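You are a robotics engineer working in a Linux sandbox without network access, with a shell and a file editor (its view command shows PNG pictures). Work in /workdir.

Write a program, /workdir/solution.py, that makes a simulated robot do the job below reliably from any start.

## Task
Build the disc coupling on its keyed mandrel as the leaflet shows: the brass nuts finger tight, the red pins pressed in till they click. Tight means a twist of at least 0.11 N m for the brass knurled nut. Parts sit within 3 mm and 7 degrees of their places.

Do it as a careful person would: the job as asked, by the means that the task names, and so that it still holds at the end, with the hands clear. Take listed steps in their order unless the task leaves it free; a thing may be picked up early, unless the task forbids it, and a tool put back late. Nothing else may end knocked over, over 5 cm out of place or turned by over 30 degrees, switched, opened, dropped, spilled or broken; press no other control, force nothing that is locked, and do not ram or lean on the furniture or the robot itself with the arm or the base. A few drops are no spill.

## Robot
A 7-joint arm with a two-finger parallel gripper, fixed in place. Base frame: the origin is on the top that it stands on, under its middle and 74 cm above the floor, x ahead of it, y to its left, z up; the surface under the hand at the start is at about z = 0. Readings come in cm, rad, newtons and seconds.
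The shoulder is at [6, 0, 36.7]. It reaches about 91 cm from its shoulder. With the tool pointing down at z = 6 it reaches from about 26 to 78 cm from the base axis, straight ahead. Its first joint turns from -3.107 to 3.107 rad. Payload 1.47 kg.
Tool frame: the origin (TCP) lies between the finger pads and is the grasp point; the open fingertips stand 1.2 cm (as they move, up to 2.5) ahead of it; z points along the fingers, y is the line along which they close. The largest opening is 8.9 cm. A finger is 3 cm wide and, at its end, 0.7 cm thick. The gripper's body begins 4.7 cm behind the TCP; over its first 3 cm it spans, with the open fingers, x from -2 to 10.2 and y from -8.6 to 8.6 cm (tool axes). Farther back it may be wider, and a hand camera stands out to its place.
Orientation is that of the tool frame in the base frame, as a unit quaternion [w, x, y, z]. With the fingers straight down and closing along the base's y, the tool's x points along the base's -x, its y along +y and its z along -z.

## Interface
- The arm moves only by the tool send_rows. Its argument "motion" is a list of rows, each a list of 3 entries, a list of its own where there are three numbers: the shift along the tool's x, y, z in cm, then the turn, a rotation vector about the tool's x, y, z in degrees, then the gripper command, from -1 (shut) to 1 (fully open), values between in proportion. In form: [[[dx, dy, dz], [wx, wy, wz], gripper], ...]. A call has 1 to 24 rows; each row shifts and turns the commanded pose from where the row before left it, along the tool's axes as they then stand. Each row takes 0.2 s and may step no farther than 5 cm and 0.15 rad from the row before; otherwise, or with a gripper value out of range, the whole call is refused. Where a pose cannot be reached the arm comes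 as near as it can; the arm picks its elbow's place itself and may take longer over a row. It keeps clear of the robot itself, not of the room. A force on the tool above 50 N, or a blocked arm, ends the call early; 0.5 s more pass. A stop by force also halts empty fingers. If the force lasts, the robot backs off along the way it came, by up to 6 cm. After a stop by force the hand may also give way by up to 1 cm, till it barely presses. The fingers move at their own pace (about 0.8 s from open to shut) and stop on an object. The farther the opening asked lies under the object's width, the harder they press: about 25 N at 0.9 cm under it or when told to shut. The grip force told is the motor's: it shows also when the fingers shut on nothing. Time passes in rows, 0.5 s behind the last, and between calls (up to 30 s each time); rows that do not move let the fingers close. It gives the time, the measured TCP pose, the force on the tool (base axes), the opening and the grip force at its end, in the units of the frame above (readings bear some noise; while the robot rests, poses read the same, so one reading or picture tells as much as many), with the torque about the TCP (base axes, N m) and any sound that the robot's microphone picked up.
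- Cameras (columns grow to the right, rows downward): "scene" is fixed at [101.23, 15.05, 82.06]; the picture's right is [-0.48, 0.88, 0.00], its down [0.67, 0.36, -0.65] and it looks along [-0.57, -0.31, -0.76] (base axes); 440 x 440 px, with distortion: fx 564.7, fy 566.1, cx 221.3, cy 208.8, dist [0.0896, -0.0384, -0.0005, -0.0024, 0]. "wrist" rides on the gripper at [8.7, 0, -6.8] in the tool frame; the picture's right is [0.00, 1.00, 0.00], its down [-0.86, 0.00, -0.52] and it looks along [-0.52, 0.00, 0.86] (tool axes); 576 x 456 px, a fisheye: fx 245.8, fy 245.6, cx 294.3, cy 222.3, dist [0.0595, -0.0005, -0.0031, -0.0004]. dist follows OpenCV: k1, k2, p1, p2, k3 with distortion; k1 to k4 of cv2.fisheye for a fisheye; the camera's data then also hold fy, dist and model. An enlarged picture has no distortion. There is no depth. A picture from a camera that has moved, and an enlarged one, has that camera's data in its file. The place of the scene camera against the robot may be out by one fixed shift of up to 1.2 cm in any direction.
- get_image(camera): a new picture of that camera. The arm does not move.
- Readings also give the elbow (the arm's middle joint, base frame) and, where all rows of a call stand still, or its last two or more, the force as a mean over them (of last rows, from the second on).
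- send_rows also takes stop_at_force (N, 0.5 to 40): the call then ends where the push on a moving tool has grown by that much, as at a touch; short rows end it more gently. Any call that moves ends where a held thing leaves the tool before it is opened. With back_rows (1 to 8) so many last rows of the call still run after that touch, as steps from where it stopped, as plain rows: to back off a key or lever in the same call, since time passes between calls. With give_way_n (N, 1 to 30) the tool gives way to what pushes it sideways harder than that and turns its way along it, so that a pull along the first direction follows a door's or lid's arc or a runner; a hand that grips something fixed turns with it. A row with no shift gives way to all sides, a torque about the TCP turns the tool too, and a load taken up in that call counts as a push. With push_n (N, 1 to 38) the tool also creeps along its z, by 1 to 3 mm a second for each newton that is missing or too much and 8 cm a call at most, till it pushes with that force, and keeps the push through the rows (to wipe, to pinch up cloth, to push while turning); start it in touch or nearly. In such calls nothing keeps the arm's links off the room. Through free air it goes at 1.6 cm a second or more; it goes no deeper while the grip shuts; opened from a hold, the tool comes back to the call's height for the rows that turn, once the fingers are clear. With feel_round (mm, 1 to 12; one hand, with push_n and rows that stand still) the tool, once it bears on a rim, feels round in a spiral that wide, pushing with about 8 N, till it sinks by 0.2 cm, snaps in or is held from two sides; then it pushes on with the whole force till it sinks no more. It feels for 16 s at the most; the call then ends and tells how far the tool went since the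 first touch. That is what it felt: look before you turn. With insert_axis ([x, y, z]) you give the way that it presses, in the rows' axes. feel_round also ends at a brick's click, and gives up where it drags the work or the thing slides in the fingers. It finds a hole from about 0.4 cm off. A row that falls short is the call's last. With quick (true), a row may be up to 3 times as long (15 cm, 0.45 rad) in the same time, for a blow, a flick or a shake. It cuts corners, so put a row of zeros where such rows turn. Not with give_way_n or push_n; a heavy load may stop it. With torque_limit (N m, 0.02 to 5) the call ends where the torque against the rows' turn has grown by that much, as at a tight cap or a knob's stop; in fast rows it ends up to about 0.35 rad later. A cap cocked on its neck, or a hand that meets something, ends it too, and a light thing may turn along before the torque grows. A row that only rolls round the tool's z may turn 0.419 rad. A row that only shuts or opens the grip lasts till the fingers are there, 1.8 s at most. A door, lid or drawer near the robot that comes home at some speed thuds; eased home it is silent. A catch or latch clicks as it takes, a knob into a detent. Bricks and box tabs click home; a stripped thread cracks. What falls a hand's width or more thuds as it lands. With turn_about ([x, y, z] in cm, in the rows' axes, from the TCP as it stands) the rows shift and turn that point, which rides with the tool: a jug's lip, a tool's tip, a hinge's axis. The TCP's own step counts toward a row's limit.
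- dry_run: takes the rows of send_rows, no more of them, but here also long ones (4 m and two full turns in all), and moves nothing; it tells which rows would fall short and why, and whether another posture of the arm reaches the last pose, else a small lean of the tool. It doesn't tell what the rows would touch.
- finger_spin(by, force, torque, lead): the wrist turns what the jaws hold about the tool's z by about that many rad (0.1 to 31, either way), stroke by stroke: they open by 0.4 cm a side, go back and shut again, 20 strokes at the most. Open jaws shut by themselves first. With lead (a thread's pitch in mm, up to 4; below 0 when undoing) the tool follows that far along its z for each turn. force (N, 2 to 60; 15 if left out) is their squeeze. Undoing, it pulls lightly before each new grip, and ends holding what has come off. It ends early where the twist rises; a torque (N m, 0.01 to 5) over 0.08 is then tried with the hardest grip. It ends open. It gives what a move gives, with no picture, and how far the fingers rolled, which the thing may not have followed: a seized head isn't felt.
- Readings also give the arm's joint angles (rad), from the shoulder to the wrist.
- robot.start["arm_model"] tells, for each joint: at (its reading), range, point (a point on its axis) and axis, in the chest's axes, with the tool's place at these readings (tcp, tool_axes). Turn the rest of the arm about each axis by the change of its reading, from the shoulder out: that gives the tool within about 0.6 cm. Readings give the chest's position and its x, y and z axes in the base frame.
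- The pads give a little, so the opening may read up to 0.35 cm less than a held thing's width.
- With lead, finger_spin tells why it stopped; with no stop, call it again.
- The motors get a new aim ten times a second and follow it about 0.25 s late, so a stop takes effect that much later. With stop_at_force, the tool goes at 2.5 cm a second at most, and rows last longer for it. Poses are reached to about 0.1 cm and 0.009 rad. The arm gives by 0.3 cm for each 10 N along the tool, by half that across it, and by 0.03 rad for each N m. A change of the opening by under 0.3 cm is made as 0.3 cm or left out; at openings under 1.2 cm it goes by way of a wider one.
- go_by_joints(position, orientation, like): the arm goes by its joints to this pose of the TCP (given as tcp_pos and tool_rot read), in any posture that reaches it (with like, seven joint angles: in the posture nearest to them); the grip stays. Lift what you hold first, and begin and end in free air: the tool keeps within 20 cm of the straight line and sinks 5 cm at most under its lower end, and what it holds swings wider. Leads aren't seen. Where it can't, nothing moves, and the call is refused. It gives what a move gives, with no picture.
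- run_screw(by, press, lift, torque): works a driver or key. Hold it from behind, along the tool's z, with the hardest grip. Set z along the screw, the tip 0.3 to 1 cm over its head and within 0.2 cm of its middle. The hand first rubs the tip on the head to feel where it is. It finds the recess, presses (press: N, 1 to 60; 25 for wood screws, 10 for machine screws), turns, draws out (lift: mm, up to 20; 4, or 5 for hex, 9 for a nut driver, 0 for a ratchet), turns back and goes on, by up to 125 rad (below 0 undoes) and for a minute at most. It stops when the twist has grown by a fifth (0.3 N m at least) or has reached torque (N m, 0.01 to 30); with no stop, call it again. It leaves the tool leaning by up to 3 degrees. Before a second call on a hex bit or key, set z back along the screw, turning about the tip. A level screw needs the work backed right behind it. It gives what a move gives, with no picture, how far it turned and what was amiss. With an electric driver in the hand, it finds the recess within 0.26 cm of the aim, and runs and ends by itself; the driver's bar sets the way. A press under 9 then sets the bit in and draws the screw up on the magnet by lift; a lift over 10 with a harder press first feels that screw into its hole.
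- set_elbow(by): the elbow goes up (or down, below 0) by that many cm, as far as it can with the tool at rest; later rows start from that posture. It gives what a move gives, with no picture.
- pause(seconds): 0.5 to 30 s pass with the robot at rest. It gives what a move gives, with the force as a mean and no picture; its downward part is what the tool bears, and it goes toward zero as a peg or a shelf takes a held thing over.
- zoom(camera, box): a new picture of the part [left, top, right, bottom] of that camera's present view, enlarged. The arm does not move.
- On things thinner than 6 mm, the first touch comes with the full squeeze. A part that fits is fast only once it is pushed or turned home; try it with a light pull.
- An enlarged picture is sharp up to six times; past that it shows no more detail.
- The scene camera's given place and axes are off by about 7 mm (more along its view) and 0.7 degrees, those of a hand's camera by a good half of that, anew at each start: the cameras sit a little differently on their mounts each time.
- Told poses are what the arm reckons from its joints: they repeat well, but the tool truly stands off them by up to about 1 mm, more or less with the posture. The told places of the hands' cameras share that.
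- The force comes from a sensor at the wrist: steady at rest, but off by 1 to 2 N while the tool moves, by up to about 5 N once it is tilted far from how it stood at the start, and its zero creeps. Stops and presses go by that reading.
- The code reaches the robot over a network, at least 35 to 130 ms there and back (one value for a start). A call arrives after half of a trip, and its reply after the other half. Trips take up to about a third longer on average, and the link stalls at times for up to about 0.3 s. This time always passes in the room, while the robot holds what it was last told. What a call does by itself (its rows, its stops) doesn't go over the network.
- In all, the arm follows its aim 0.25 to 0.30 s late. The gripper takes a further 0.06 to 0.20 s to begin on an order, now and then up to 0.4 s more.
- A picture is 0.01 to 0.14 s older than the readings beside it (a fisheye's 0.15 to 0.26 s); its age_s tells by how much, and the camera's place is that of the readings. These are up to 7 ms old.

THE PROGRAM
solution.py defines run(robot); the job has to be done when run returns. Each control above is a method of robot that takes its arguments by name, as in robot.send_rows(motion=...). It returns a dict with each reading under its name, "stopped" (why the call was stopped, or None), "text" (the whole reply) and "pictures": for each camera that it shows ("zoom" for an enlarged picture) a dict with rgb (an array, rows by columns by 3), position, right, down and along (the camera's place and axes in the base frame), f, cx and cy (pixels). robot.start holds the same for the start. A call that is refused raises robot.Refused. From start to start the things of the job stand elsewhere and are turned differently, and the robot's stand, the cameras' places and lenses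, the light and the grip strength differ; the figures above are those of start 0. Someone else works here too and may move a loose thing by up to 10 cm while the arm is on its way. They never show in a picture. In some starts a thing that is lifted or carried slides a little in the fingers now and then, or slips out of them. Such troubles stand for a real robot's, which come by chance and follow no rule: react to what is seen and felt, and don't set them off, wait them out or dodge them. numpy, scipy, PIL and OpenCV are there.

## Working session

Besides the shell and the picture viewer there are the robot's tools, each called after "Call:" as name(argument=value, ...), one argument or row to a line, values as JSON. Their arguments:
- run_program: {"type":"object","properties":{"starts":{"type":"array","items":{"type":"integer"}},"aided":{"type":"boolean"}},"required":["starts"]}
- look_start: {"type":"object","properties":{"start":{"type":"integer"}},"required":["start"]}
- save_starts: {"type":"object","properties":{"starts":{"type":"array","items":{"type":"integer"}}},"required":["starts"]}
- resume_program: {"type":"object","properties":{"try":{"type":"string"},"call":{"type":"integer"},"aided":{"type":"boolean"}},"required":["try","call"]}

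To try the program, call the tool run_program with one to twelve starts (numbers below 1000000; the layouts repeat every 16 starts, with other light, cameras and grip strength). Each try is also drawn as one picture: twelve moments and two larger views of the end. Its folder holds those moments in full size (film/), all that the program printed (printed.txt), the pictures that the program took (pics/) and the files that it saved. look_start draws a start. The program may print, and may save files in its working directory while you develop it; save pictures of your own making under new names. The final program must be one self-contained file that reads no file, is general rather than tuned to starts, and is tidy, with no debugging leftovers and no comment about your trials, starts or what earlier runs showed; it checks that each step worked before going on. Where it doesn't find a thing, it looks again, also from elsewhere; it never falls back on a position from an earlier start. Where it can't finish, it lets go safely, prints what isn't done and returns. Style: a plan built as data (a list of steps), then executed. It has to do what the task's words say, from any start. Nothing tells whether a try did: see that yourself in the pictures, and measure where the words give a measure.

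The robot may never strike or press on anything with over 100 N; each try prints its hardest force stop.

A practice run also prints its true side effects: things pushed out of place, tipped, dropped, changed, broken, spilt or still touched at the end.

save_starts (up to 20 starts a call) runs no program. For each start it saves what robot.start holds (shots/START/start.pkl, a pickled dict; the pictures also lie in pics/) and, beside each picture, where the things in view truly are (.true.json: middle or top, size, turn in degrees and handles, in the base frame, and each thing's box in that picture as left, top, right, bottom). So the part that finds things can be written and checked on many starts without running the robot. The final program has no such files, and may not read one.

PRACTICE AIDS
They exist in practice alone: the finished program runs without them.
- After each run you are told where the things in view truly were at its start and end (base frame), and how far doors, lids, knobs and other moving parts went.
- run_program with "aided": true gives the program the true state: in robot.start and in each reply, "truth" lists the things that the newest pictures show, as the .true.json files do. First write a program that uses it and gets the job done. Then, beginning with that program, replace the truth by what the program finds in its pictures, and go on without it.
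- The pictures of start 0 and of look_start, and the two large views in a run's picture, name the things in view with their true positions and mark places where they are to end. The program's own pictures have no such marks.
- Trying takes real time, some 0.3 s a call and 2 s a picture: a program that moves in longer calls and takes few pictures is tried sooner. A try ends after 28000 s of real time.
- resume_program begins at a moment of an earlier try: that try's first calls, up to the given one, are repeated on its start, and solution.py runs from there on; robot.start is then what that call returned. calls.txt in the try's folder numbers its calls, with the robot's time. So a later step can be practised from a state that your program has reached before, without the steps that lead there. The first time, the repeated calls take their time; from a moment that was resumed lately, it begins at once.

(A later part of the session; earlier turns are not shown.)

```bash
cd /workdir; cat src/f_plan.py
```

```text
# ---------------------------------------------------------------- keeping clear

CRUISE, FOLDED_REACH, ELBOW_ASIDE, ELBOW_FOLDED = 6.5, 24, 1.3, 2.55
POISE = (-0.36, 0.0, 2.42, 0.0, 0.8)
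# How far behind the plate the hand may go, as a wall may stand behind the leaflet.
BEHIND_THE_PLATE = 40


class Bench:
    """What is known of the bench: the mandrel, what is built on it and what lies about."""

    def __init__(self, plate):
        self.mandrel, self.built, self.loose = Part("mandrel", plate), [], []
        self.grid = Grid(plate[:3, 3], 66, 0.4)
        self.relief = np.full((self.grid.size, self.grid.size), TALLEST, np.float32)
        self.tint = self.open = self.first_sight = None
        self.mirages, self.depth = [], np.inf

    @property
    def parts(self):
        return [self.mandrel, *self.built, *self.loose]

    def play(self, pose):
        """How far the key's play has let a hub turn on the mandrel."""
        return wrap(yaw_of(pose) - yaw_of(self.mandrel.pose))

    def guides(self, kind):
        """The built parts by which a part of this kind is aimed, its base first."""
        stack = [self.mandrel, *self.built]
        return stack[[part.kind for part in stack].index(JOINTS[kind].base):]

    def seat(self, kind, slot, base=None):
        """Where a part belongs, given where its base is seen.

        The drilled hub shares the play of the key between the mandrel and the ring.
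        """
        base = self.guides(kind)[0].pose if base is None else base
        return seat(kind, slot, base) @ turn(z=-0.15 * self.play(base) * (kind == "drilled hub"))

    def height_of(self, part):
        """How far a built part stands above its seat."""
        return part.pose[2, 3] - self.seat(part.kind, part.slot)[2, 3]

    def free_slots(self, kind, shoulder):
        """The slots still to be filled; the nearest comes last, so it can serve as a holder."""
        slots = sorted(range(len(JOINTS[kind].angles)),
                       key=lambda slot: gap(self.seat(kind, slot), frame(shoulder)))
        taken = [part.slot for part in self.built if part.kind == kind]
        return [slot for slot in slots[1:] + slots[:1] if slot not in taken]

    def take_stock(self, wide_shots, close_ups):
        """Finds the loose parts anew, and the relief of whatever else stands there."""
        self.tint = bench_tint(wide_shots, self.mandrel.pose)
        self.loose = [part for part in self.loose if part.slot is not None]
        self.map_relief(wide_shots + close_ups)
        used_up = JOINTS.keys() - self.lacking().keys()
        self.loose += [part for part in find_parts(close_ups, self.mandrel.pose, self.tint,
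                                                   self.is_open) if part.kind not in used_up]
        self.first_sight = self.first_sight or (close_ups, np.vstack(
            [part.points for part in self.parts if part.kind in JOINTS] or [np.zeros((0, 3))]))
        self.map_relief(wide_shots + close_ups)

    def lacking(self):
        """How many parts of each kind are neither built in nor known to lie about."""
        return (Counter({kind: len(joint.angles) for kind, joint in JOINTS.items()})
                - Counter(part.kind for part in self.parts))

    def likely_fallen(self, kind, shots):
        """What may be a part of this kind, in any stance, wherever something new has turned up."""
        known, plate = [part for part in self.parts if part.kind in JOINTS], self.mandrel.pose
        spots = [spot for spot in newcomers(shots, *self.first_sight, plate, kind)
                 if self.open[self.grid.index(spot)] and not self.is_bolt(spot)]
        spots = (self.ground(spot) for spot in spots if not any(p.covers(spot) for p in known))
        rated = []
        for rank, spot in enumerate(islice(spots, 8)):
            if views := facing(shots, spot + UP)[:3]:
                quality, part = self.recognise(kind, spot, views)
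                doubts = rank + 8 * sum(gap(part.pose, mirage) < 1.5 for mirage in self.mirages)
                if quality > 0.4:
                    rated.append((quality - 0.03 * doubts, part))
        trace("fallen", kind, [(round(q, 2), p.tilt, p.middle.round(1).tolist()) for q, p in rated])
        return [part for _, part in sorted(rated, key=lambda pair: -pair[0])]

    def recognise(self, kind, spot, shots):
        """How well a part that rests near the spot fits the pictures, and that part."""
        pose, quality = identify(kind, spot, shots, self.bodies_near(frame(spot)))
        part = Part(kind, pose)
        unlikely = (not has_its_colour(part, shots, self.tint)
                    or kind in WAIST and self.is_bolt(part.middle))
        return quality - 0.3 * unlikely, part

    def bodies_near(self, pose, without=None):
        return [part.body for part in self.parts
                if part is not without and gap(part.pose, pose) < 12]

    def map_relief(self, shots):
        known = np.vstack([STAND.skin, *(part.points for part in self.parts)])
        self.relief, self.open = carve(self.grid, shots, self.tint, self.mandrel.pose, known)

    def ground(self, place):
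        """The point under a place on the bench, the plate or a block."""
        tops = [part.shape.solids[0][2] for part in self.parts if part.kind not in JOINTS
                and part.shape.covers(apply(inverse(part.pose), [*place[:2], 0]), 0)]
        return np.array([*place[:2], max(tops, default=0.0)])

    def is_off_the_wall(self, poses):
        across = (inverse(self.mandrel.pose) @ np.reshape(poses, (-1, 4, 4)))[:, 0]
        return (hand_cloud(MAX_OPENING) @ across[:, :3].T + across[:, 3]).min() > -self.depth

    def is_bolt(self, place):
        bolts = apply(self.mandrel.pose, [(*bolt, 0) for bolt in BOLTS])
        return np.hypot(*(bolts[:, :2] - place[:2]).T).min() < 1

    def is_open(self, place):
        on_plate = self.mandrel.shape.covers(apply(inverse(self.mandrel.pose), place), 0)
        return self.open[self.grid.index(place)] and not on_plate


class Obstacles:
    """How high things stand on a patch of the bench, when grown by various margins."""

    def __init__(self, bench, parts, grid):
        self.grid, self.grown = grid, {}
        self.heights = bench.relief[bench.grid.index(grid.points(0))]
        for part in parts:
            points = part.points
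            np.maximum.at(self.heights, grid.index(points), points[:, 2])
        self.heights[[0, -1]] = self.heights[:, [0, -1]] = 0

    def headroom(self, points, margin):
        """The least height of the points over what stands within `margin` of them."""
        if margin not in self.grown:
            x, y = self.grid.stencil(margin + 1e-6)
            self.grown[margin] = cv2.dilate(self.heights, np.uint8(np.hypot(x, y) < margin + 0.03))
        return (points[..., 2] - self.grown[margin][self.grid.index(points)]).min()


class Planner:
    """Chooses grasps and ways that the arm can reach and that touch nothing."""

    # The room round the fingers and round the rest of the hand, with its cost.
    SQUEEZES = [(0.7, 1.5, 0.0), (0.4, 1.0, 0.7), (0.2, 0.6, 2.0), (0.1, 0.3, 6.0)]

    def __init__(self, model, bench, parts):
        self.model, self.bench, self.wide = model, bench, Obstacles(bench, parts, bench.grid)
        self.patch = lru_cache(4)(lambda *centre: Obstacles(bench, parts, Grid(centre, 28, 0.1)))

    def near(self, place):
        return self.patch(*6 * np.rint(place[:2] / 6))

    def tightness(self, pose, openings):
        """A cost for how little room the hand has at a pose; infinite if it would touch."""
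        fingers, rest = (apply(pose, np.vstack(cloud))
                         for cloud in zip(*(hand_points(round(w, 1)) for w in openings)))
        obstacles = self.near(pose[:3, 3])
        for finger_margin, margin, cost in self.SQUEEZES:
            if (obstacles.headroom(fingers, finger_margin) > 0.09
                    and obstacles.headroom(rest, margin) > margin):
                return cost
        return np.inf

    def arm_is_clear(self, joints):
        poses, points, _ = self.model.forward(np.atleast_2d(joints))
        if not self.bench.is_off_the_wall(poses):
            return False
        flange = poses[:, :3, 3] - 24 * poses[:, :3, 2]
        links = [np.linspace(points[:, 5], end, 4) for end in (flange, points[:, [3, 5]].mean(1))]
        links = np.reshape(links, (-1, 3))
        links = links[np.hypot(*(links - self.model.shoulder)[:, :2].T) > 22]
        return not len(links) or self.wide.headroom(links, 5.5) > 5.5

    def rank(self, poses, openings, costs):
        """Yields (index, cost, joints) for the usable poses, the best first."""
        costs = np.array([cost + self.tightness(pose, widths) if np.isfinite(cost) else cost
                          for pose, widths, cost in zip(poses, openings, costs)])
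        roomy = np.flatnonzero(np.isfinite(costs))
        if len(roomy):
            joints, strain = self.model.solve(np.array(poses)[roomy])
            reach = np.hypot(*self.model.wrist(np.array(poses)[roomy])[:, :2].T)
            total = (costs[roomy] + strain + 0.15 * abs(joints[:, 6])
                     + 0.8 * np.clip(FOLDED_REACH - reach, 0, None))
            for k in np.argsort(total)[:np.isfinite(total).sum()]:
                pose, cloud = poses[roomy[k]], hand_cloud(max(openings[roomy[k]]))
                heights = np.linspace(self.shortfall(pose, cloud) + 1, -0.3, 5)
                postures, arrived = self.model.descend(np.array([raised(pose, z) for z in heights]),
                                                       np.tile(joints[k], (5, 1)))
                arrived &= abs(postures[:, 2]) < ELBOW_ASIDE
                if arrived.all() and self.arm_is_clear(postures):
                    yield roomy[k], total[k], joints[k]

    def shortfall(self, poses, cloud, extra=0.0):
        """By how much points that ride with the tool are too low for travel at these poses."""
        poses = np.reshape(poses, (-1, 4, 4))
        points = cloud @ poses[:, :3, :3].transpose(0, 2, 1) + poses[:, None, :3, 3]
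        room = min(self.wide.headroom(points, 2.0) - 2.2, points[..., 2].min() - CRUISE)
        return max(0.0, extra - room)

    def way_is_clear(self, first, last, cloud):
        joints = np.linspace(first, last, int(abs(last - first).max() / 0.02) + 2)
        return (self.shortfall(self.model.forward(joints)[0], cloud) < 0.8
                and self.arm_is_clear(joints))

    def postures_above(self, joints):
        """Postures to pass through on the way from or to the given one."""
        pose = self.model.forward(joints[None])[0][0]
        bearing = np.arctan2(pose[1, 3], pose[0, 3] - self.model.shoulder[0])
        found = [self.model.follow(raised(pose, height), joints) for height in (5, 12, 22)]
        return [*(posture for posture in found if posture is not None),
                np.array([bearing, *POISE, joints[6]])]

    def routes(self, first, last, cloud):
        """Yields clear ways between two postures, as lists of postures, the shortest first."""
        stops = np.array([first, last, *self.postures_above(first), *self.postures_above(last)])
        lengths = abs(stops[:, None, :6] - stops[:, :6]).max(axis=2) + 0.05
        is_clear = lru_cache(lambda begin, end: self.way_is_clear(stops[begin], stops[end], cloud))
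        ways = [[0, *via, 1] for count in range(4)
                for via in permutations(range(2, len(stops)), count)]
        for way in sorted(ways, key=lambda way: lengths[way[:-1], way[1:]].sum()):
            if all(map(is_clear, way, way[1:])):
                yield stops[way[1:]]

    def crowding(self, part, pose):
        """A cost for pushing a part from this tool pose; infinite if the lane is blocked."""
        stroke, foot = push_stroke(part, pose), self.bench.ground(part.middle) + 0.5 * UP
        lane = foot + np.linspace(0.2, 1, 8)[:, None] * stroke
        if self.near(foot).headroom(lane, 0.3) < 0:
            return np.inf
        return (max(self.tightness(frame(share * stroke) @ pose, (0,)) for share in (0.3, 0.6, 1))
                + sum(self.wide.headroom(lane[-1], margin) < 0 for margin in (1.2, 2, 2.8, 3.6)))

    def free_places(self, near):
        """Poses on the bare bench with room round them, in easy reach and not far off."""
        grid = self.bench.grid
        points, bare = grid.points(0)[..., :2], (self.wide.heights < 0.1) & self.bench.open
        room = grid.cell * cv2.distanceTransform(bare.astype(np.uint8), cv2.DIST_L2, 5)
        reach, detour, from_plate = (np.linalg.norm(points - place[:2], axis=2) for place in
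                                     (self.model.shoulder, near, self.bench.mandrel.middle))
        score = (20 + np.minimum(room, 8) - 0.04 * detour - 0.15 * abs(from_plate - 16)
                 - 0.3 * np.clip(abs(reach - 48) - 10, 0, None))
        cells = grid.peaks(score * (room > 3.5), 0, 6, 8)
        return np.reshape([shift(*grid.place(*cell)) @ turn(z=angle * DEG)
                           for cell in cells for angle in range(0, 360, 30)], (-1, 4, 4))


# ---------------------------------------------------------------- grasps

# To turn a part over, the hand tilts by `tip` before it sets the part down.  A part that is
# taken askew may swivel and let the fingers close farther by `play`.
Grasp = namedtuple("Grasp", "pose width opening cost fit_to_place tip play", defaults=[0.0, 0.0])
FLANGES = {"studded hub": (STUD_SIDE, HUB_HEIGHT - FLANGE / 2),
           "drilled hub": (KEY_SIDE, FLANGE / 2)}
AT_A_WALL = -8 * DEG
LEANS = [(10, 0.2), (15, 0.5), (20, 0.7), (20, 1.1), (35, 1.1)]


def pinch(point, floor, width, heading, tilt=0.0, offset=0.0, cost=0.0, fit_to_place=True,
          slack=0.9, roll=0.0):
    """A grasp round `point` with the fingers' lowest corner at the height `floor`.

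    The point lies `offset` from the middle of the pads, towards the camera.
    """
    to_corner = FINGER_HALF_WIDTH + offset * np.sign(tilt)
    depth = (point[2] - floor - to_corner * abs(np.sin(tilt))) / np.cos(tilt)
    pose = (frame(point) @ hand_down(heading) @ turn(x=roll) @ turn(y=tilt)
            @ shift(-offset, 0, depth - tip_depth(width)))
    return Grasp(pose, width, min(width + slack, MAX_OPENING), cost if depth > 0.12 else np.inf,
                 fit_to_place)


def grasps(part, north):
    """The ways to take hold of a part as it lies; some only serve to move it elsewhere."""
    headings, yaw = north + np.arange(0, 360, 15) * DEG, yaw_of(part.pose)
    leaning = [(side * tilt * DEG, -side * offset, 1 + tilt / 20)
               for tilt, offset in LEANS for side in (-1, 1)]
    if part.overturned:
        return list(flank_grasps(part))
    if part.tilt in (LYING, PROPPED):
        return list(lying_grasps(part))
    if part.kind == "studded hub":
        return [pinch(apply(part.pose, (*polar(1.28, arm), 2.35)), 1.3 - abs(tilt) / 30, 7.04,
                      yaw + arm + side * np.pi / 2, tilt * DEG, cost=abs(tilt) / 8, slack=1.6)
                for arm, side, tilt in product(STUD_SIDE, (-1, 1), (0, -10, 10, -20, 20))]
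    if part.kind == "drilled hub":
        return [pinch(apply(part.pose, (0, 0, 2.2)), 1.25, 3.8, heading, tilt, offset, cost)
                for heading in headings for tilt, offset, cost in [(0, 0, 0), *leaning[:6]]]
    if part.kind == "flex ring":
        return [pinch(apply(part.pose, (*polar(BOLT_CIRCLE, bush), 0.9)), 0.47, 1.4,
                      yaw + bush + np.pi + aside, tilt, offset, cost + 0.5 * abs(aside))
                for bush, aside in product(KEY_SIDE, np.arange(-150, 181, 30) * DEG)
                for tilt, offset, cost in [(0, 0, 0), *leaning[:8]]]
    point, nut = part.middle + 0.2 * UP, part.kind == "brass nut"
    holds = [(0, offset, 2 * abs(offset)) for offset in (0, -0.55, 0.55, -1.1, 1.1)] + leaning
    found = [pinch(point + 0.2 * nut * UP, point[2] - 0.45, 2 * RADIUS[part.kind], heading, tilt,
                   offset, cost + 3 * (slack < 0.9), not (part.tilt or nut and offset), slack)
             for heading, (tilt, offset, cost), slack in product(headings, holds, (0.9, 0.5))]
    found += [pinch(point, point[2] - 0.55, 2 * RADIUS[part.kind], heading, AT_A_WALL, -1.1, 6,
                    False) for heading in headings]
    if part.tilt == INVERTED:
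        found += [pinch(part.middle, part.middle[2] - 0.35, 2 * RADIUS[part.kind], heading, 0,
                        -1.1, -4, False)._replace(tip=55 * DEG) for heading in headings]
    return found


def flank_grasps(hub):
    """Grasps of an overturned hub by the flanks of a level or raised arm, from its end."""
    arms, z = FLANGES[hub.kind]
    for arm, side, steeper in product(arms, (1, -1), (0, 12, 24)):
        point = apply(hub.pose, (*polar(3.25, arm), z))
        x, y, rise = apply(hub.pose, (0, 0, z)) - point
        tilt = min(np.arctan2(np.hypot(x, y), -rise), 50 * DEG) - steeper * DEG
        hand = hand_down(np.arctan2(side * y, side * x), side * tilt)
        yield Grasp(frame(point) @ hand @ shift(z=-tip_depth(2.25)), 2.25, 3.5,
                    steeper / 10 if rise < 0.5 else np.inf, False)


def lying_grasps(part):
    """Grasps of a pin or sleeve on its side: by its sides, by its ends or by a pin's shank.

    To be stood up, it is held with the fingers slanting towards its lower end.
    """
    ahead, pitch = part.heading, np.arcsin(-part.pose[2, 2])
    points, length = part.points, part.shape.skin[:, 2].max()
    holds = [(part.middle, 2 * RADIUS[part.kind], 0.0, 0.0),
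             (apply(part.pose, (0, 0, length / 2)), length, np.pi / 2, 4.0)]
    if part.kind == "red pin":
        holds.append((apply(part.pose, (0, 0, 0.9)), 0.6, 0.0, 4.0))
    for (point, width, across, extra), side, tilt, offset, (under, slack) in product(
            holds, (1, -1), [AT_A_WALL, *np.arange(-40, 61, 10) * DEG],
            (-1.25, -1.1, -0.6, 0, 0.6, 1.1, 1.25), [(0.55, 0.9), (0.32, 0.55)]):
        slant = side * tilt - pitch
        to_place = not extra and side > 0 and slant > 34 * DEG and offset == -1.1
        cost = abs(slant - 50 * DEG) * 3 if to_place else 0.5 + abs(tilt) + abs(offset) / 2
        grasp = pinch(point, point[2] - under, width, ahead + across + (side < 0) * np.pi, tilt,
                      offset, cost + extra + 3 * (slack < 0.9), to_place, slack,
                      -0.6 * side * pitch * bool(across))
        fits = abs(span_between_pads(grasp, points)).max() < width / 2 + 0.25
        yield grasp if fits else grasp._replace(cost=np.inf)


def span_between_pads(grasp, points):
    """From where to where, along the line of closing, points come between the pads."""
    x, y, z = apply(inverse(grasp.pose), points).T
    y = y[(abs(x) < FINGER_HALF_WIDTH + 0.15) & (z < tip_depth(grasp.width) + 0.15)]
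    return np.array([y.min(initial=0), y.max(initial=0)])


def skew_grasps(part, north):
    """Grasps of a small part that need not be square to it, to get it out of a tight spot."""
    points, middle, found = part.points, part.middle, []
    for heading, tilt, offset, under in product(
            north + np.arange(0, 360, 15) * DEG, np.array([-30, -15, -8, 0, 8, 15, 30, 45]) * DEG,
            (-1.3, -1.1, -0.6, 0, 0.6, 1.1, 1.3), (0.5, 0.25)):
        floor = middle[2] - under
        trial = pinch(middle + 0.25 * UP, floor, 1.5, heading, tilt, offset)
        span = span_between_pads(trial, points)
        width = max(np.ptp(span) - 0.1, 0.6)
        grasp = pinch(middle + 0.25 * UP + span.mean() * trial.pose[:3, 1], floor, width, heading,
                      tilt, offset, 2 * width + abs(tilt) + offset ** 2 - 3 * under, False, 0.7)
        found.append(grasp._replace(play=max(width - 1.2, 0)))
    return found


def pushes(part, north):
    """Places for the shut fingers beside a part, to push it along with their broad side."""
    points, found = part.points, []
    floor = points[:, 2].min() + 0.25
    for heading, side in product(north + np.arange(0, 360, 15) * DEG, (1, -1)):
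        outward = side * hand_down(heading)[:3, 1]
        beside = part.middle + (((points - part.middle) @ outward).max() + 1.1) * outward
        found += [pinch((*beside[:2], floor + 0.7), floor, 0, heading, tilt * DEG, offset,
                        abs(tilt) / 20 + abs(offset), slack=0)
                  for tilt, offset in product((0, -20, 20), (0, -1, 1))]
    return found


def push_stroke(part, pose):
    """How far and which way the fingers go from this tool pose to push a part."""
    return 4.5 * np.sign((part.middle - pose[:3, 3]) @ pose[:3, 1]) * pose[:3, 1]


# ---------------------------------------------------------------- where parts go

# A part's slots lie at `angles` on a circle of `radius`, `rise` above the foot of its base.
# It first meets its guide `entry` above the seat and is let go of `release` above the seat.
Joint = namedtuple("Joint", "base radius angles rise entry release")
RING_SEAT = HUB_HEIGHT + BUSH_HEIGHT
NUT_SEAT = RING_SEAT + RING_THICKNESS
JOINTS = {
    "studded hub": Joint("mandrel", 0, [0], PLATE_TOP, MANDREL_TOP - PLATE_TOP, 0),
    "spacer bush": Joint("studded hub", BOLT_CIRCLE, STUD_SIDE, HUB_HEIGHT, 2.1, 0),
    "flex ring": Joint("studded hub", 0, [0], RING_SEAT, 1.1, 0),
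    "brass nut": Joint("studded hub", BOLT_CIRCLE, STUD_SIDE, NUT_SEAT, 0.8, 0.55),
    "drilled hub": Joint("studded hub", 0, [0], RING_SEAT + RING_HEIGHT, 1.3, 0),
    "red pin": Joint("drilled hub", BOLT_CIRCLE, KEY_SIDE, FLANGE - PIN_SHANK, PIN_SHANK, 0.9)}


def release_height(part):
    """Slanting fingers cannot take a spacer all the way down, so it slides the rest."""
    return JOINTS[part.kind].release + 0.9 * (part.kind == "spacer bush" and part.tilt == LYING)


def seat(kind, slot, base):
    """Where a part belongs, given the pose of the part that it goes on."""
    joint = JOINTS[kind]
    return base @ shift(*polar(joint.radius, joint.angles[slot]), joint.rise)


def like_turns(kind):
    """The turns about its axis that make no difference to a part."""
    if kind in WAIST:
        return [turn(z=angle) for angle in np.arange(0, 360, 15) * DEG]
    return [turn(z=angle) for angle in (KEY_SIDE if kind == "flex ring" else [0])]


def nominal_seat(kind, slot, plate):
    base = JOINTS[kind].base
    return seat(kind, slot, plate if base == "mandrel" else nominal_seat(base, 0, plate))
```

```bash
cd /workdir; cat src/g_scout.py src/i_plan.py
```

```text
# ---------------------------------------------------------------- moving and looking

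SURVEY_HEIGHT, INSPECTION_HEIGHT = 32, 14
NEAR_VIEWS = [(-13, 0), (-13, 25), (13, 25), (13, 0), (13, -25), (-13, -25)]
FAR_VIEWS = [(-13, 42), (13, 42), (34, 22), (34, 0), (34, -22), (13, -42), (-13, -42)]


class Missing(Setback):
    """A part is not where it was thought to be."""


class Scout:
    """Takes the hand about the bench and keeps track of what is where."""

    def __init__(self, robot):
        self.arm = Arm(robot)
        self.bench = Bench(levelled(self.arm.pose))  # a blank, till the mandrel is found
        self.load = self.hold = self.held = None

    def planner(self, without=(), extra=()):
        parts = [part for part in self.bench.parts if part not in without]
        return Planner(self.arm.model, self.bench, [*parts, *extra])

    def riders(self):
        """Points of the hand and of what it holds, in the tool frame."""
        load = [apply(self.held, self.load.shape.skin[::9])] if self.load else []
        return np.vstack([hand_cloud(self.arm.opening), *load])

    def rise(self, extra=0.0):
        """Goes straight up till the hand is clear of all things."""
        poses = [self.arm.pose, *self.arm.model.forward(self.arm.joints[None])[0]]
        height = self.planner().shortfall(poses, self.riders(), extra)
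        if height > 0.3:
            self.arm.glide(raised(self.arm.pose, height), step=1.0)

    def travel(self, pose, joints):
        """Goes to the pose, or as far above it as is needed to stay clear of all things."""
        planner, cloud = self.planner(), self.riders()
        last = self.arm.model.follow(raised(pose, planner.shortfall(pose, cloud)), joints)
        for skipped in (0, 2, 4, 6) if last is not None else ():
            for route in islice(planner.routes(self.arm.joints, last, cloud), skipped, skipped + 1):
                with suppress(Refusal):
                    for posture in route:
                        self.arm.swing(posture)
                    return
        raise Refusal("there is no clear way for the arm")

    def go_to_any(self, choices):
        """Travels to the first of some (pose, joints) that the arm can get to."""
        choices = list(islice(choices, 5))
        for extra, (pose, joints) in product((0, 5), choices):
            with suppress(Refusal):
                self.rise(extra)
                self.travel(pose, joints)
                self.arm.settle()
                return pose
        raise Refusal("the arm cannot get there")

    def visit(self, poses, costs):
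        """Goes to the best of several viewpoints."""
        joints, strain = self.arm.model.solve(poses)
        folded = np.clip(joints[:, 3] - ELBOW_FOLDED, 0, None)
        order = np.argsort(strain + 10 * folded + costs)[:np.isfinite(strain).sum()]
        self.go_to_any((poses[k], joints[k]) for k in order if self.bench.is_off_the_wall(poses[k]))

    def overlook(self, place, height=SURVEY_HEIGHT):
        """Brings the camera over a place, or as near to that as the arm reaches."""
        shoulder = self.arm.model.shoulder[:2]
        away = place[:2] - shoulder
        bearing, poses, costs = np.arctan2(away[1], away[0]), [], []
        for reach, aside in product(np.arange(28, 82, 4), np.arange(-120, 121, 60) * DEG):
            pose = hand_down(bearing + aside, 25 * DEG)
            pose[:2, 3] = shoulder + polar(reach, bearing) - (pose @ self.arm.camera)[:2, 3]
            poses.append(raised(pose, height))
            costs.append(abs(reach - np.hypot(*away)) / 4 + 0.2 * abs(aside))
        self.visit(poses, costs)

    def sides(self, place):
        """Yields each time that the camera has come to another side of a place."""
        away = place - self.arm.model.shoulder
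        for heading in np.arctan2(away[1], away[0]) + np.array([0, THIRD, -THIRD]):
            with suppress(Refusal):
                self.visit([shift(*place[:2], 14) @ hand_down(heading)], [0])
                yield

    def plate_candidates(self):
        start = self.arm.robot.start
        yield from plate_guesses([Shot(picture, Mount()) for picture in start["pictures"].values()])
        for _ in self.sides(np.array(start["tcp_pos"])):
            yield from plate_guesses([self.arm.picture()])

    def find_mandrel(self):
        for guess in self.plate_candidates():
            self.bench = Bench(guess)
            self.overlook(guess[:3, 3])
            shot = self.arm.close_up(guess[:3, 3], 10)
            fit = max((locate_plate(guess @ turn(z=yaw), shot, 3) for yaw in (0, np.pi / 2)),
                      key=lambda fit: fit.quality)
            if fit.quality > 0.5:
                self.bench = Bench(levelled(fit.pose))
                return shot
        raise Setback("the mandrel is nowhere to be seen")

    def scan(self, views):
        """Wide and enlarged pictures from over places that are given in the plate's frame.

        Places for which the arm would have to turn its back on the plate are left out.
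        """
        mandrel, shoulder = self.bench.mandrel, self.arm.model.shoulder
        places, wide_shots, close_ups = apply(mandrel.pose, [(*view, 0) for view in views]), [], []
        for place in places[(places - shoulder)[:, :2] @ (mandrel.middle - shoulder)[:2] > 0]:
            with suppress(Refusal):
                self.overlook(place)
                if self.arm.opening < MAX_OPENING - 0.5:
                    self.arm.jaws(MAX_OPENING)
                wide_shots.append(self.arm.picture())
                close_ups.append(self.arm.close_up(place, 20))
        if not wide_shots:
            raise Setback("the bench could not be looked over")
        return wide_shots, close_ups

    def survey(self):
        """Finds the mandrel and the parts, and calibrates the camera on the way."""
        shots = [self.find_mandrel()]
        mandrel, mount = self.bench.mandrel, self.arm.mount
        wide_shots, close_ups = self.scan(NEAR_VIEWS)
        shots += close_ups
        mandrel.pose = calibrate(mount, mandrel.pose, shots).pose
        self.bench.take_stock(wide_shots, close_ups)
        shots += [self.arm.close_up(mandrel.points[::50]) for _ in self.sides(mandrel.middle)]
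        mandrel.pose = turn_to_key(calibrate(mount, mandrel.pose, shots).pose, shots)
        self.bench.depth = BEHIND_THE_PLATE

    def inspect(self, guess):
        """Yields (quality, part) for what lies there, from more sides while it stays in doubt."""
        spot, shots = self.bench.ground(guess.middle), []
        with suppress(Refusal):
            self.overlook(spot, INSPECTION_HEIGHT)
            for _ in chain([None], self.sides(spot)):
                shots = [self.arm.close_up(guess.points[::20], 1.5), *shots[:1]]
                quality, part = self.bench.recognise(guess.kind, spot, shots)
                trace("inspected", guess.kind, len(shots), quality, part.tilt, part.middle, shot=shots[0], body=part.body)
                yield quality, part
                if quality < 0.45:
                    return

    def seek(self, kind, shots, least):
        """Has a close look at the likeliest places of a fallen part, and notes the best find."""
        best = None
        for quality, part in chain(*map(self.inspect, self.bench.likely_fallen(kind, shots)[:3])):
            if quality > least:
                least, best = quality, part
            if quality > 0.75:
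                break
        if best:
            self.bench.loose.append(best)

    def look_again(self):
        """Surveys the loose parts anew; farther out too, unless all of them show clearly."""
        wide_shots, close_ups = [], []
        for views, least in ((NEAR_VIEWS, 0.62), (FAR_VIEWS, 0.45)):
            for gathered, more in zip((wide_shots, close_ups), self.scan(views)):
                gathered += more
            self.bench.take_stock(wide_shots, close_ups)
            for kind in self.bench.lacking().elements():
                self.seek(kind, close_ups, least)
                self.bench.map_relief(wide_shots + close_ups)
            trace("looked again", dict(self.bench.lacking()), [(p.kind[:5], p.tilt, p.middle.round(1).tolist()) for p in self.bench.loose if p.kind in JOINTS])
            if not self.bench.lacking():
                return

    def pinpoint(self, part):
        """Locates a loose part closely from where the hand is; it may rest another way up."""
        shot = self.arm.close_up(part.points[::20], 1.0)
        others = self.bench.bodies_near(part.pose, part)
        fit = locate_loose(part, [shot], others)
        if part.kind == "brass nut" or fit.quality < 0.7:
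            if part.slot is None:
                other = identify(part.kind, self.bench.ground(part.middle), [shot], others)
            else:
                other = locate(part.body, [shot], dict.fromkeys(range(3), (0.4, 0.1)),
                               [0.15, 0.15, 0.15, 0.05, 0.05, 0.1], others)
            fit = other if other.quality > fit.quality + 0.05 else fit
        trace("pinpoint", part.kind, fit.quality, (fit.pose - part.pose)[:3, 3], part.tilt, Part(part.kind, fit.pose).tilt, shot=shot, body=Body(part.shape, fit.pose))
        if fit.quality < 0.4:
            self.bench.loose.remove(part)
            self.bench.mirages.append(part.pose)
            raise Missing(f"the {part.kind} is not where it was")
        part.pose = fit.pose

    def check_grip(self):
        self.arm.settle()
        if self.arm.opening < 0.3:
            kind, self.load = self.load.kind, None
            raise Missing(f"the {kind} has slipped out of the fingers")

    def check_load(self):
        """Measures how the held part sits in the fingers, and whether it has slid down."""
        self.check_grip()
        arm, part = self.arm, self.load
        body = Body(part.shape, arm.pose @ self.held)
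        shot = arm.close_up(apply(body.pose, part.shape.skin[::20]), 0.8)
        as_taken, pivot = (arm.pose @ shift(z=2) @ turn(y=np.arctan2(-pose[2, 0], -pose[2, 2]))
                           for pose in (self.hold.pose, arm.pose))
        fit = locate(body, [shot], {0: (0.1, 0.1)}, [0.3, 0.05, 0.06, 0.01, 0.01, 0.05],
                     pivot=as_taken)
        slid = locate(body, [shot], {0: (0.1, 0.1), 2: (0.9, 0.1), 4: (24 * DEG, 3 * DEG)},
                      [0.06, 0.05, 0.6, 0.01, 0.2, 0.05], pivot=pivot)
        trace("held", part.kind, fit.quality, untwist(inverse(pivot) @ fit.pose @ inverse(body.pose) @ pivot), slid.quality, untwist(inverse(pivot) @ slid.pose @ inverse(body.pose) @ pivot), arm.opening, shot=shot, body=Body(part.shape, fit.pose))
        fit = slid if slid.quality > fit.quality + 0.07 else fit
        if fit.quality < 0.45:
            raise Setback(f"the {part.kind} sits askew in the fingers")
        self.held = inverse(arm.pose) @ fit.pose

    def sight(self, parts):
        """An enlarged picture of parts of the stack, past what the hand holds."""
        shot = self.arm.close_up(np.vstack([part.points[::40] for part in parts]), 0.3)
        if self.load:
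            shot.blockers.append(Body(self.load.shape, self.arm.pose @ self.held))
        return shot

    def fit_stack(self, parts, shots):
        """Where the first of some built parts seems to be, as the arm stands now.

        The key lets the parts swivel a little, which is noted.
        """
        body, mandrel = joined(parts), self.bench.mandrel
        others = [] if mandrel in parts else [mandrel.body]
        fit = locate(body, shots, {0: (0.15, 0.15), 1: (0.15, 0.15), 5: (10 * DEG, 2 * DEG)},
                     [0.15, 0.15, 0.07, 0.003, 0.003, 0.1], others)
        trace("stack", parts[0].kind, fit.quality, untwist(inverse(body.pose) @ fit.pose), shot=shots[-1], body=Body(body.shape, fit.pose))
        if fit.quality < 0.35:
            raise Setback(f"the {parts[0].kind} is not seen in its place")
        swivel = turn(z=yaw_of(fit.pose) - yaw_of(body.pose))
        for part in parts if others else ():
            part.pose = mandrel.pose @ swivel @ inverse(mandrel.pose) @ part.pose
        return fit.pose

    def sighting(self, part, lean):
        """Whether a built part, leaning by up to `lean`, shows from here; its height is noted."""
        stack = self.bench.guides(part.kind)
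        with suppress(Setback):
            shot = self.sight(stack)
            seen = self.fit_stack(stack, [shot]) @ inverse(stack[0].pose) @ part.pose
            across = 0.03 if part.kind in WAIST else 0.1
            fit = locate(Body(part.shape, seen), [shot],
                         {0: (0, 0.1), 2: (1.4, 0.07), 3: (lean, 4 * DEG), 4: (lean, 4 * DEG)},
                         [across, across, 1, 0.02 + lean / 2, 0.02 + lean / 2, 0.05],
                         self.bench.bodies_near(part.pose, part))
            trace("sighting", part.kind, fit.quality, untwist(inverse(seen) @ fit.pose), "height", fit.pose[2, 3] - seen[2, 3] + self.bench.height_of(part), shot=shot, body=Body(part.shape, fit.pose))
            rise = fit.pose[2, 3] - seen[2, 3]
            if fit.quality > 0.55 and self.bench.height_of(part) + rise > -0.4:
                part.pose = raised(part.pose, rise)
                return True
        return False

    def is_seated(self, part, allowance, lean=0.0):
        """Whether a built part stands no higher than that over its seat, as seen from any side."""
        self.rise()
        self.arm.settle()
        seen = False
        for _ in chain([None], self.sides(self.bench.mandrel.middle)):
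            if self.sighting(part, lean):
                seen = True
                if self.bench.height_of(part) < allowance:
                    return True
        if not seen:
            self.bench.built.remove(part)
            raise Missing(f"the {part.kind} is not in its place")
        return False


# ---------------------------------------------------------------- the plan

Step = namedtuple("Step", "name action arguments")
TRIES = 9
PLAN = [
    Step("survey the bench", Builder.survey, ()),
    Step("make room round the mandrel", Builder.make_room, ()),
    Step("fit the studded hub", Builder.place, ("studded hub", 1)),
    *(Step(f"fit spacer bush {n}", Builder.place, ("spacer bush", n)) for n in (1, 2, 3)),
    Step("fit the flex ring", Builder.place, ("flex ring", 1)),
    *(step for n in (1, 2, 3) for step in (
        Step(f"start brass nut {n}", Builder.place, ("brass nut", n)),
        Step(f"tighten brass nut {n}", Builder.tighten, (n,)))),
    Step("fit the drilled hub", Builder.place, ("drilled hub", 1)),
    *(step for n in (1, 2, 3) for step in (
        Step(f"insert red pin {n}", Builder.place, ("red pin", n)),
        Step(f"press red pin {n}", Builder.press, (n,)))),
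    Step("centre the coupling on the key", Builder.centre, ())]


def attempt(builder, step):
    """Carries a step out, recovering from setbacks; tells whether it worked."""
    setback = None
    for _ in range(TRIES):
        try:
            if setback:
                builder.recover(setback)
            step.action(builder, *step.arguments)
            return True
        except (Setback, ValueError, cv2.error) as new:  # the last two: an unusable picture
            print(f"{step.name}: {new}")
            trace("SETBACK", new)
            setback = new
    return False


def run(robot):
    builder = Builder(robot)
    for index, step in enumerate(PLAN):
        trace("STEP", step.name, builder=builder)
        if not attempt(builder, step):
            print("Not done:", ", ".join(step.name for step in PLAN[index:]))
            break
    builder.withdraw()
```

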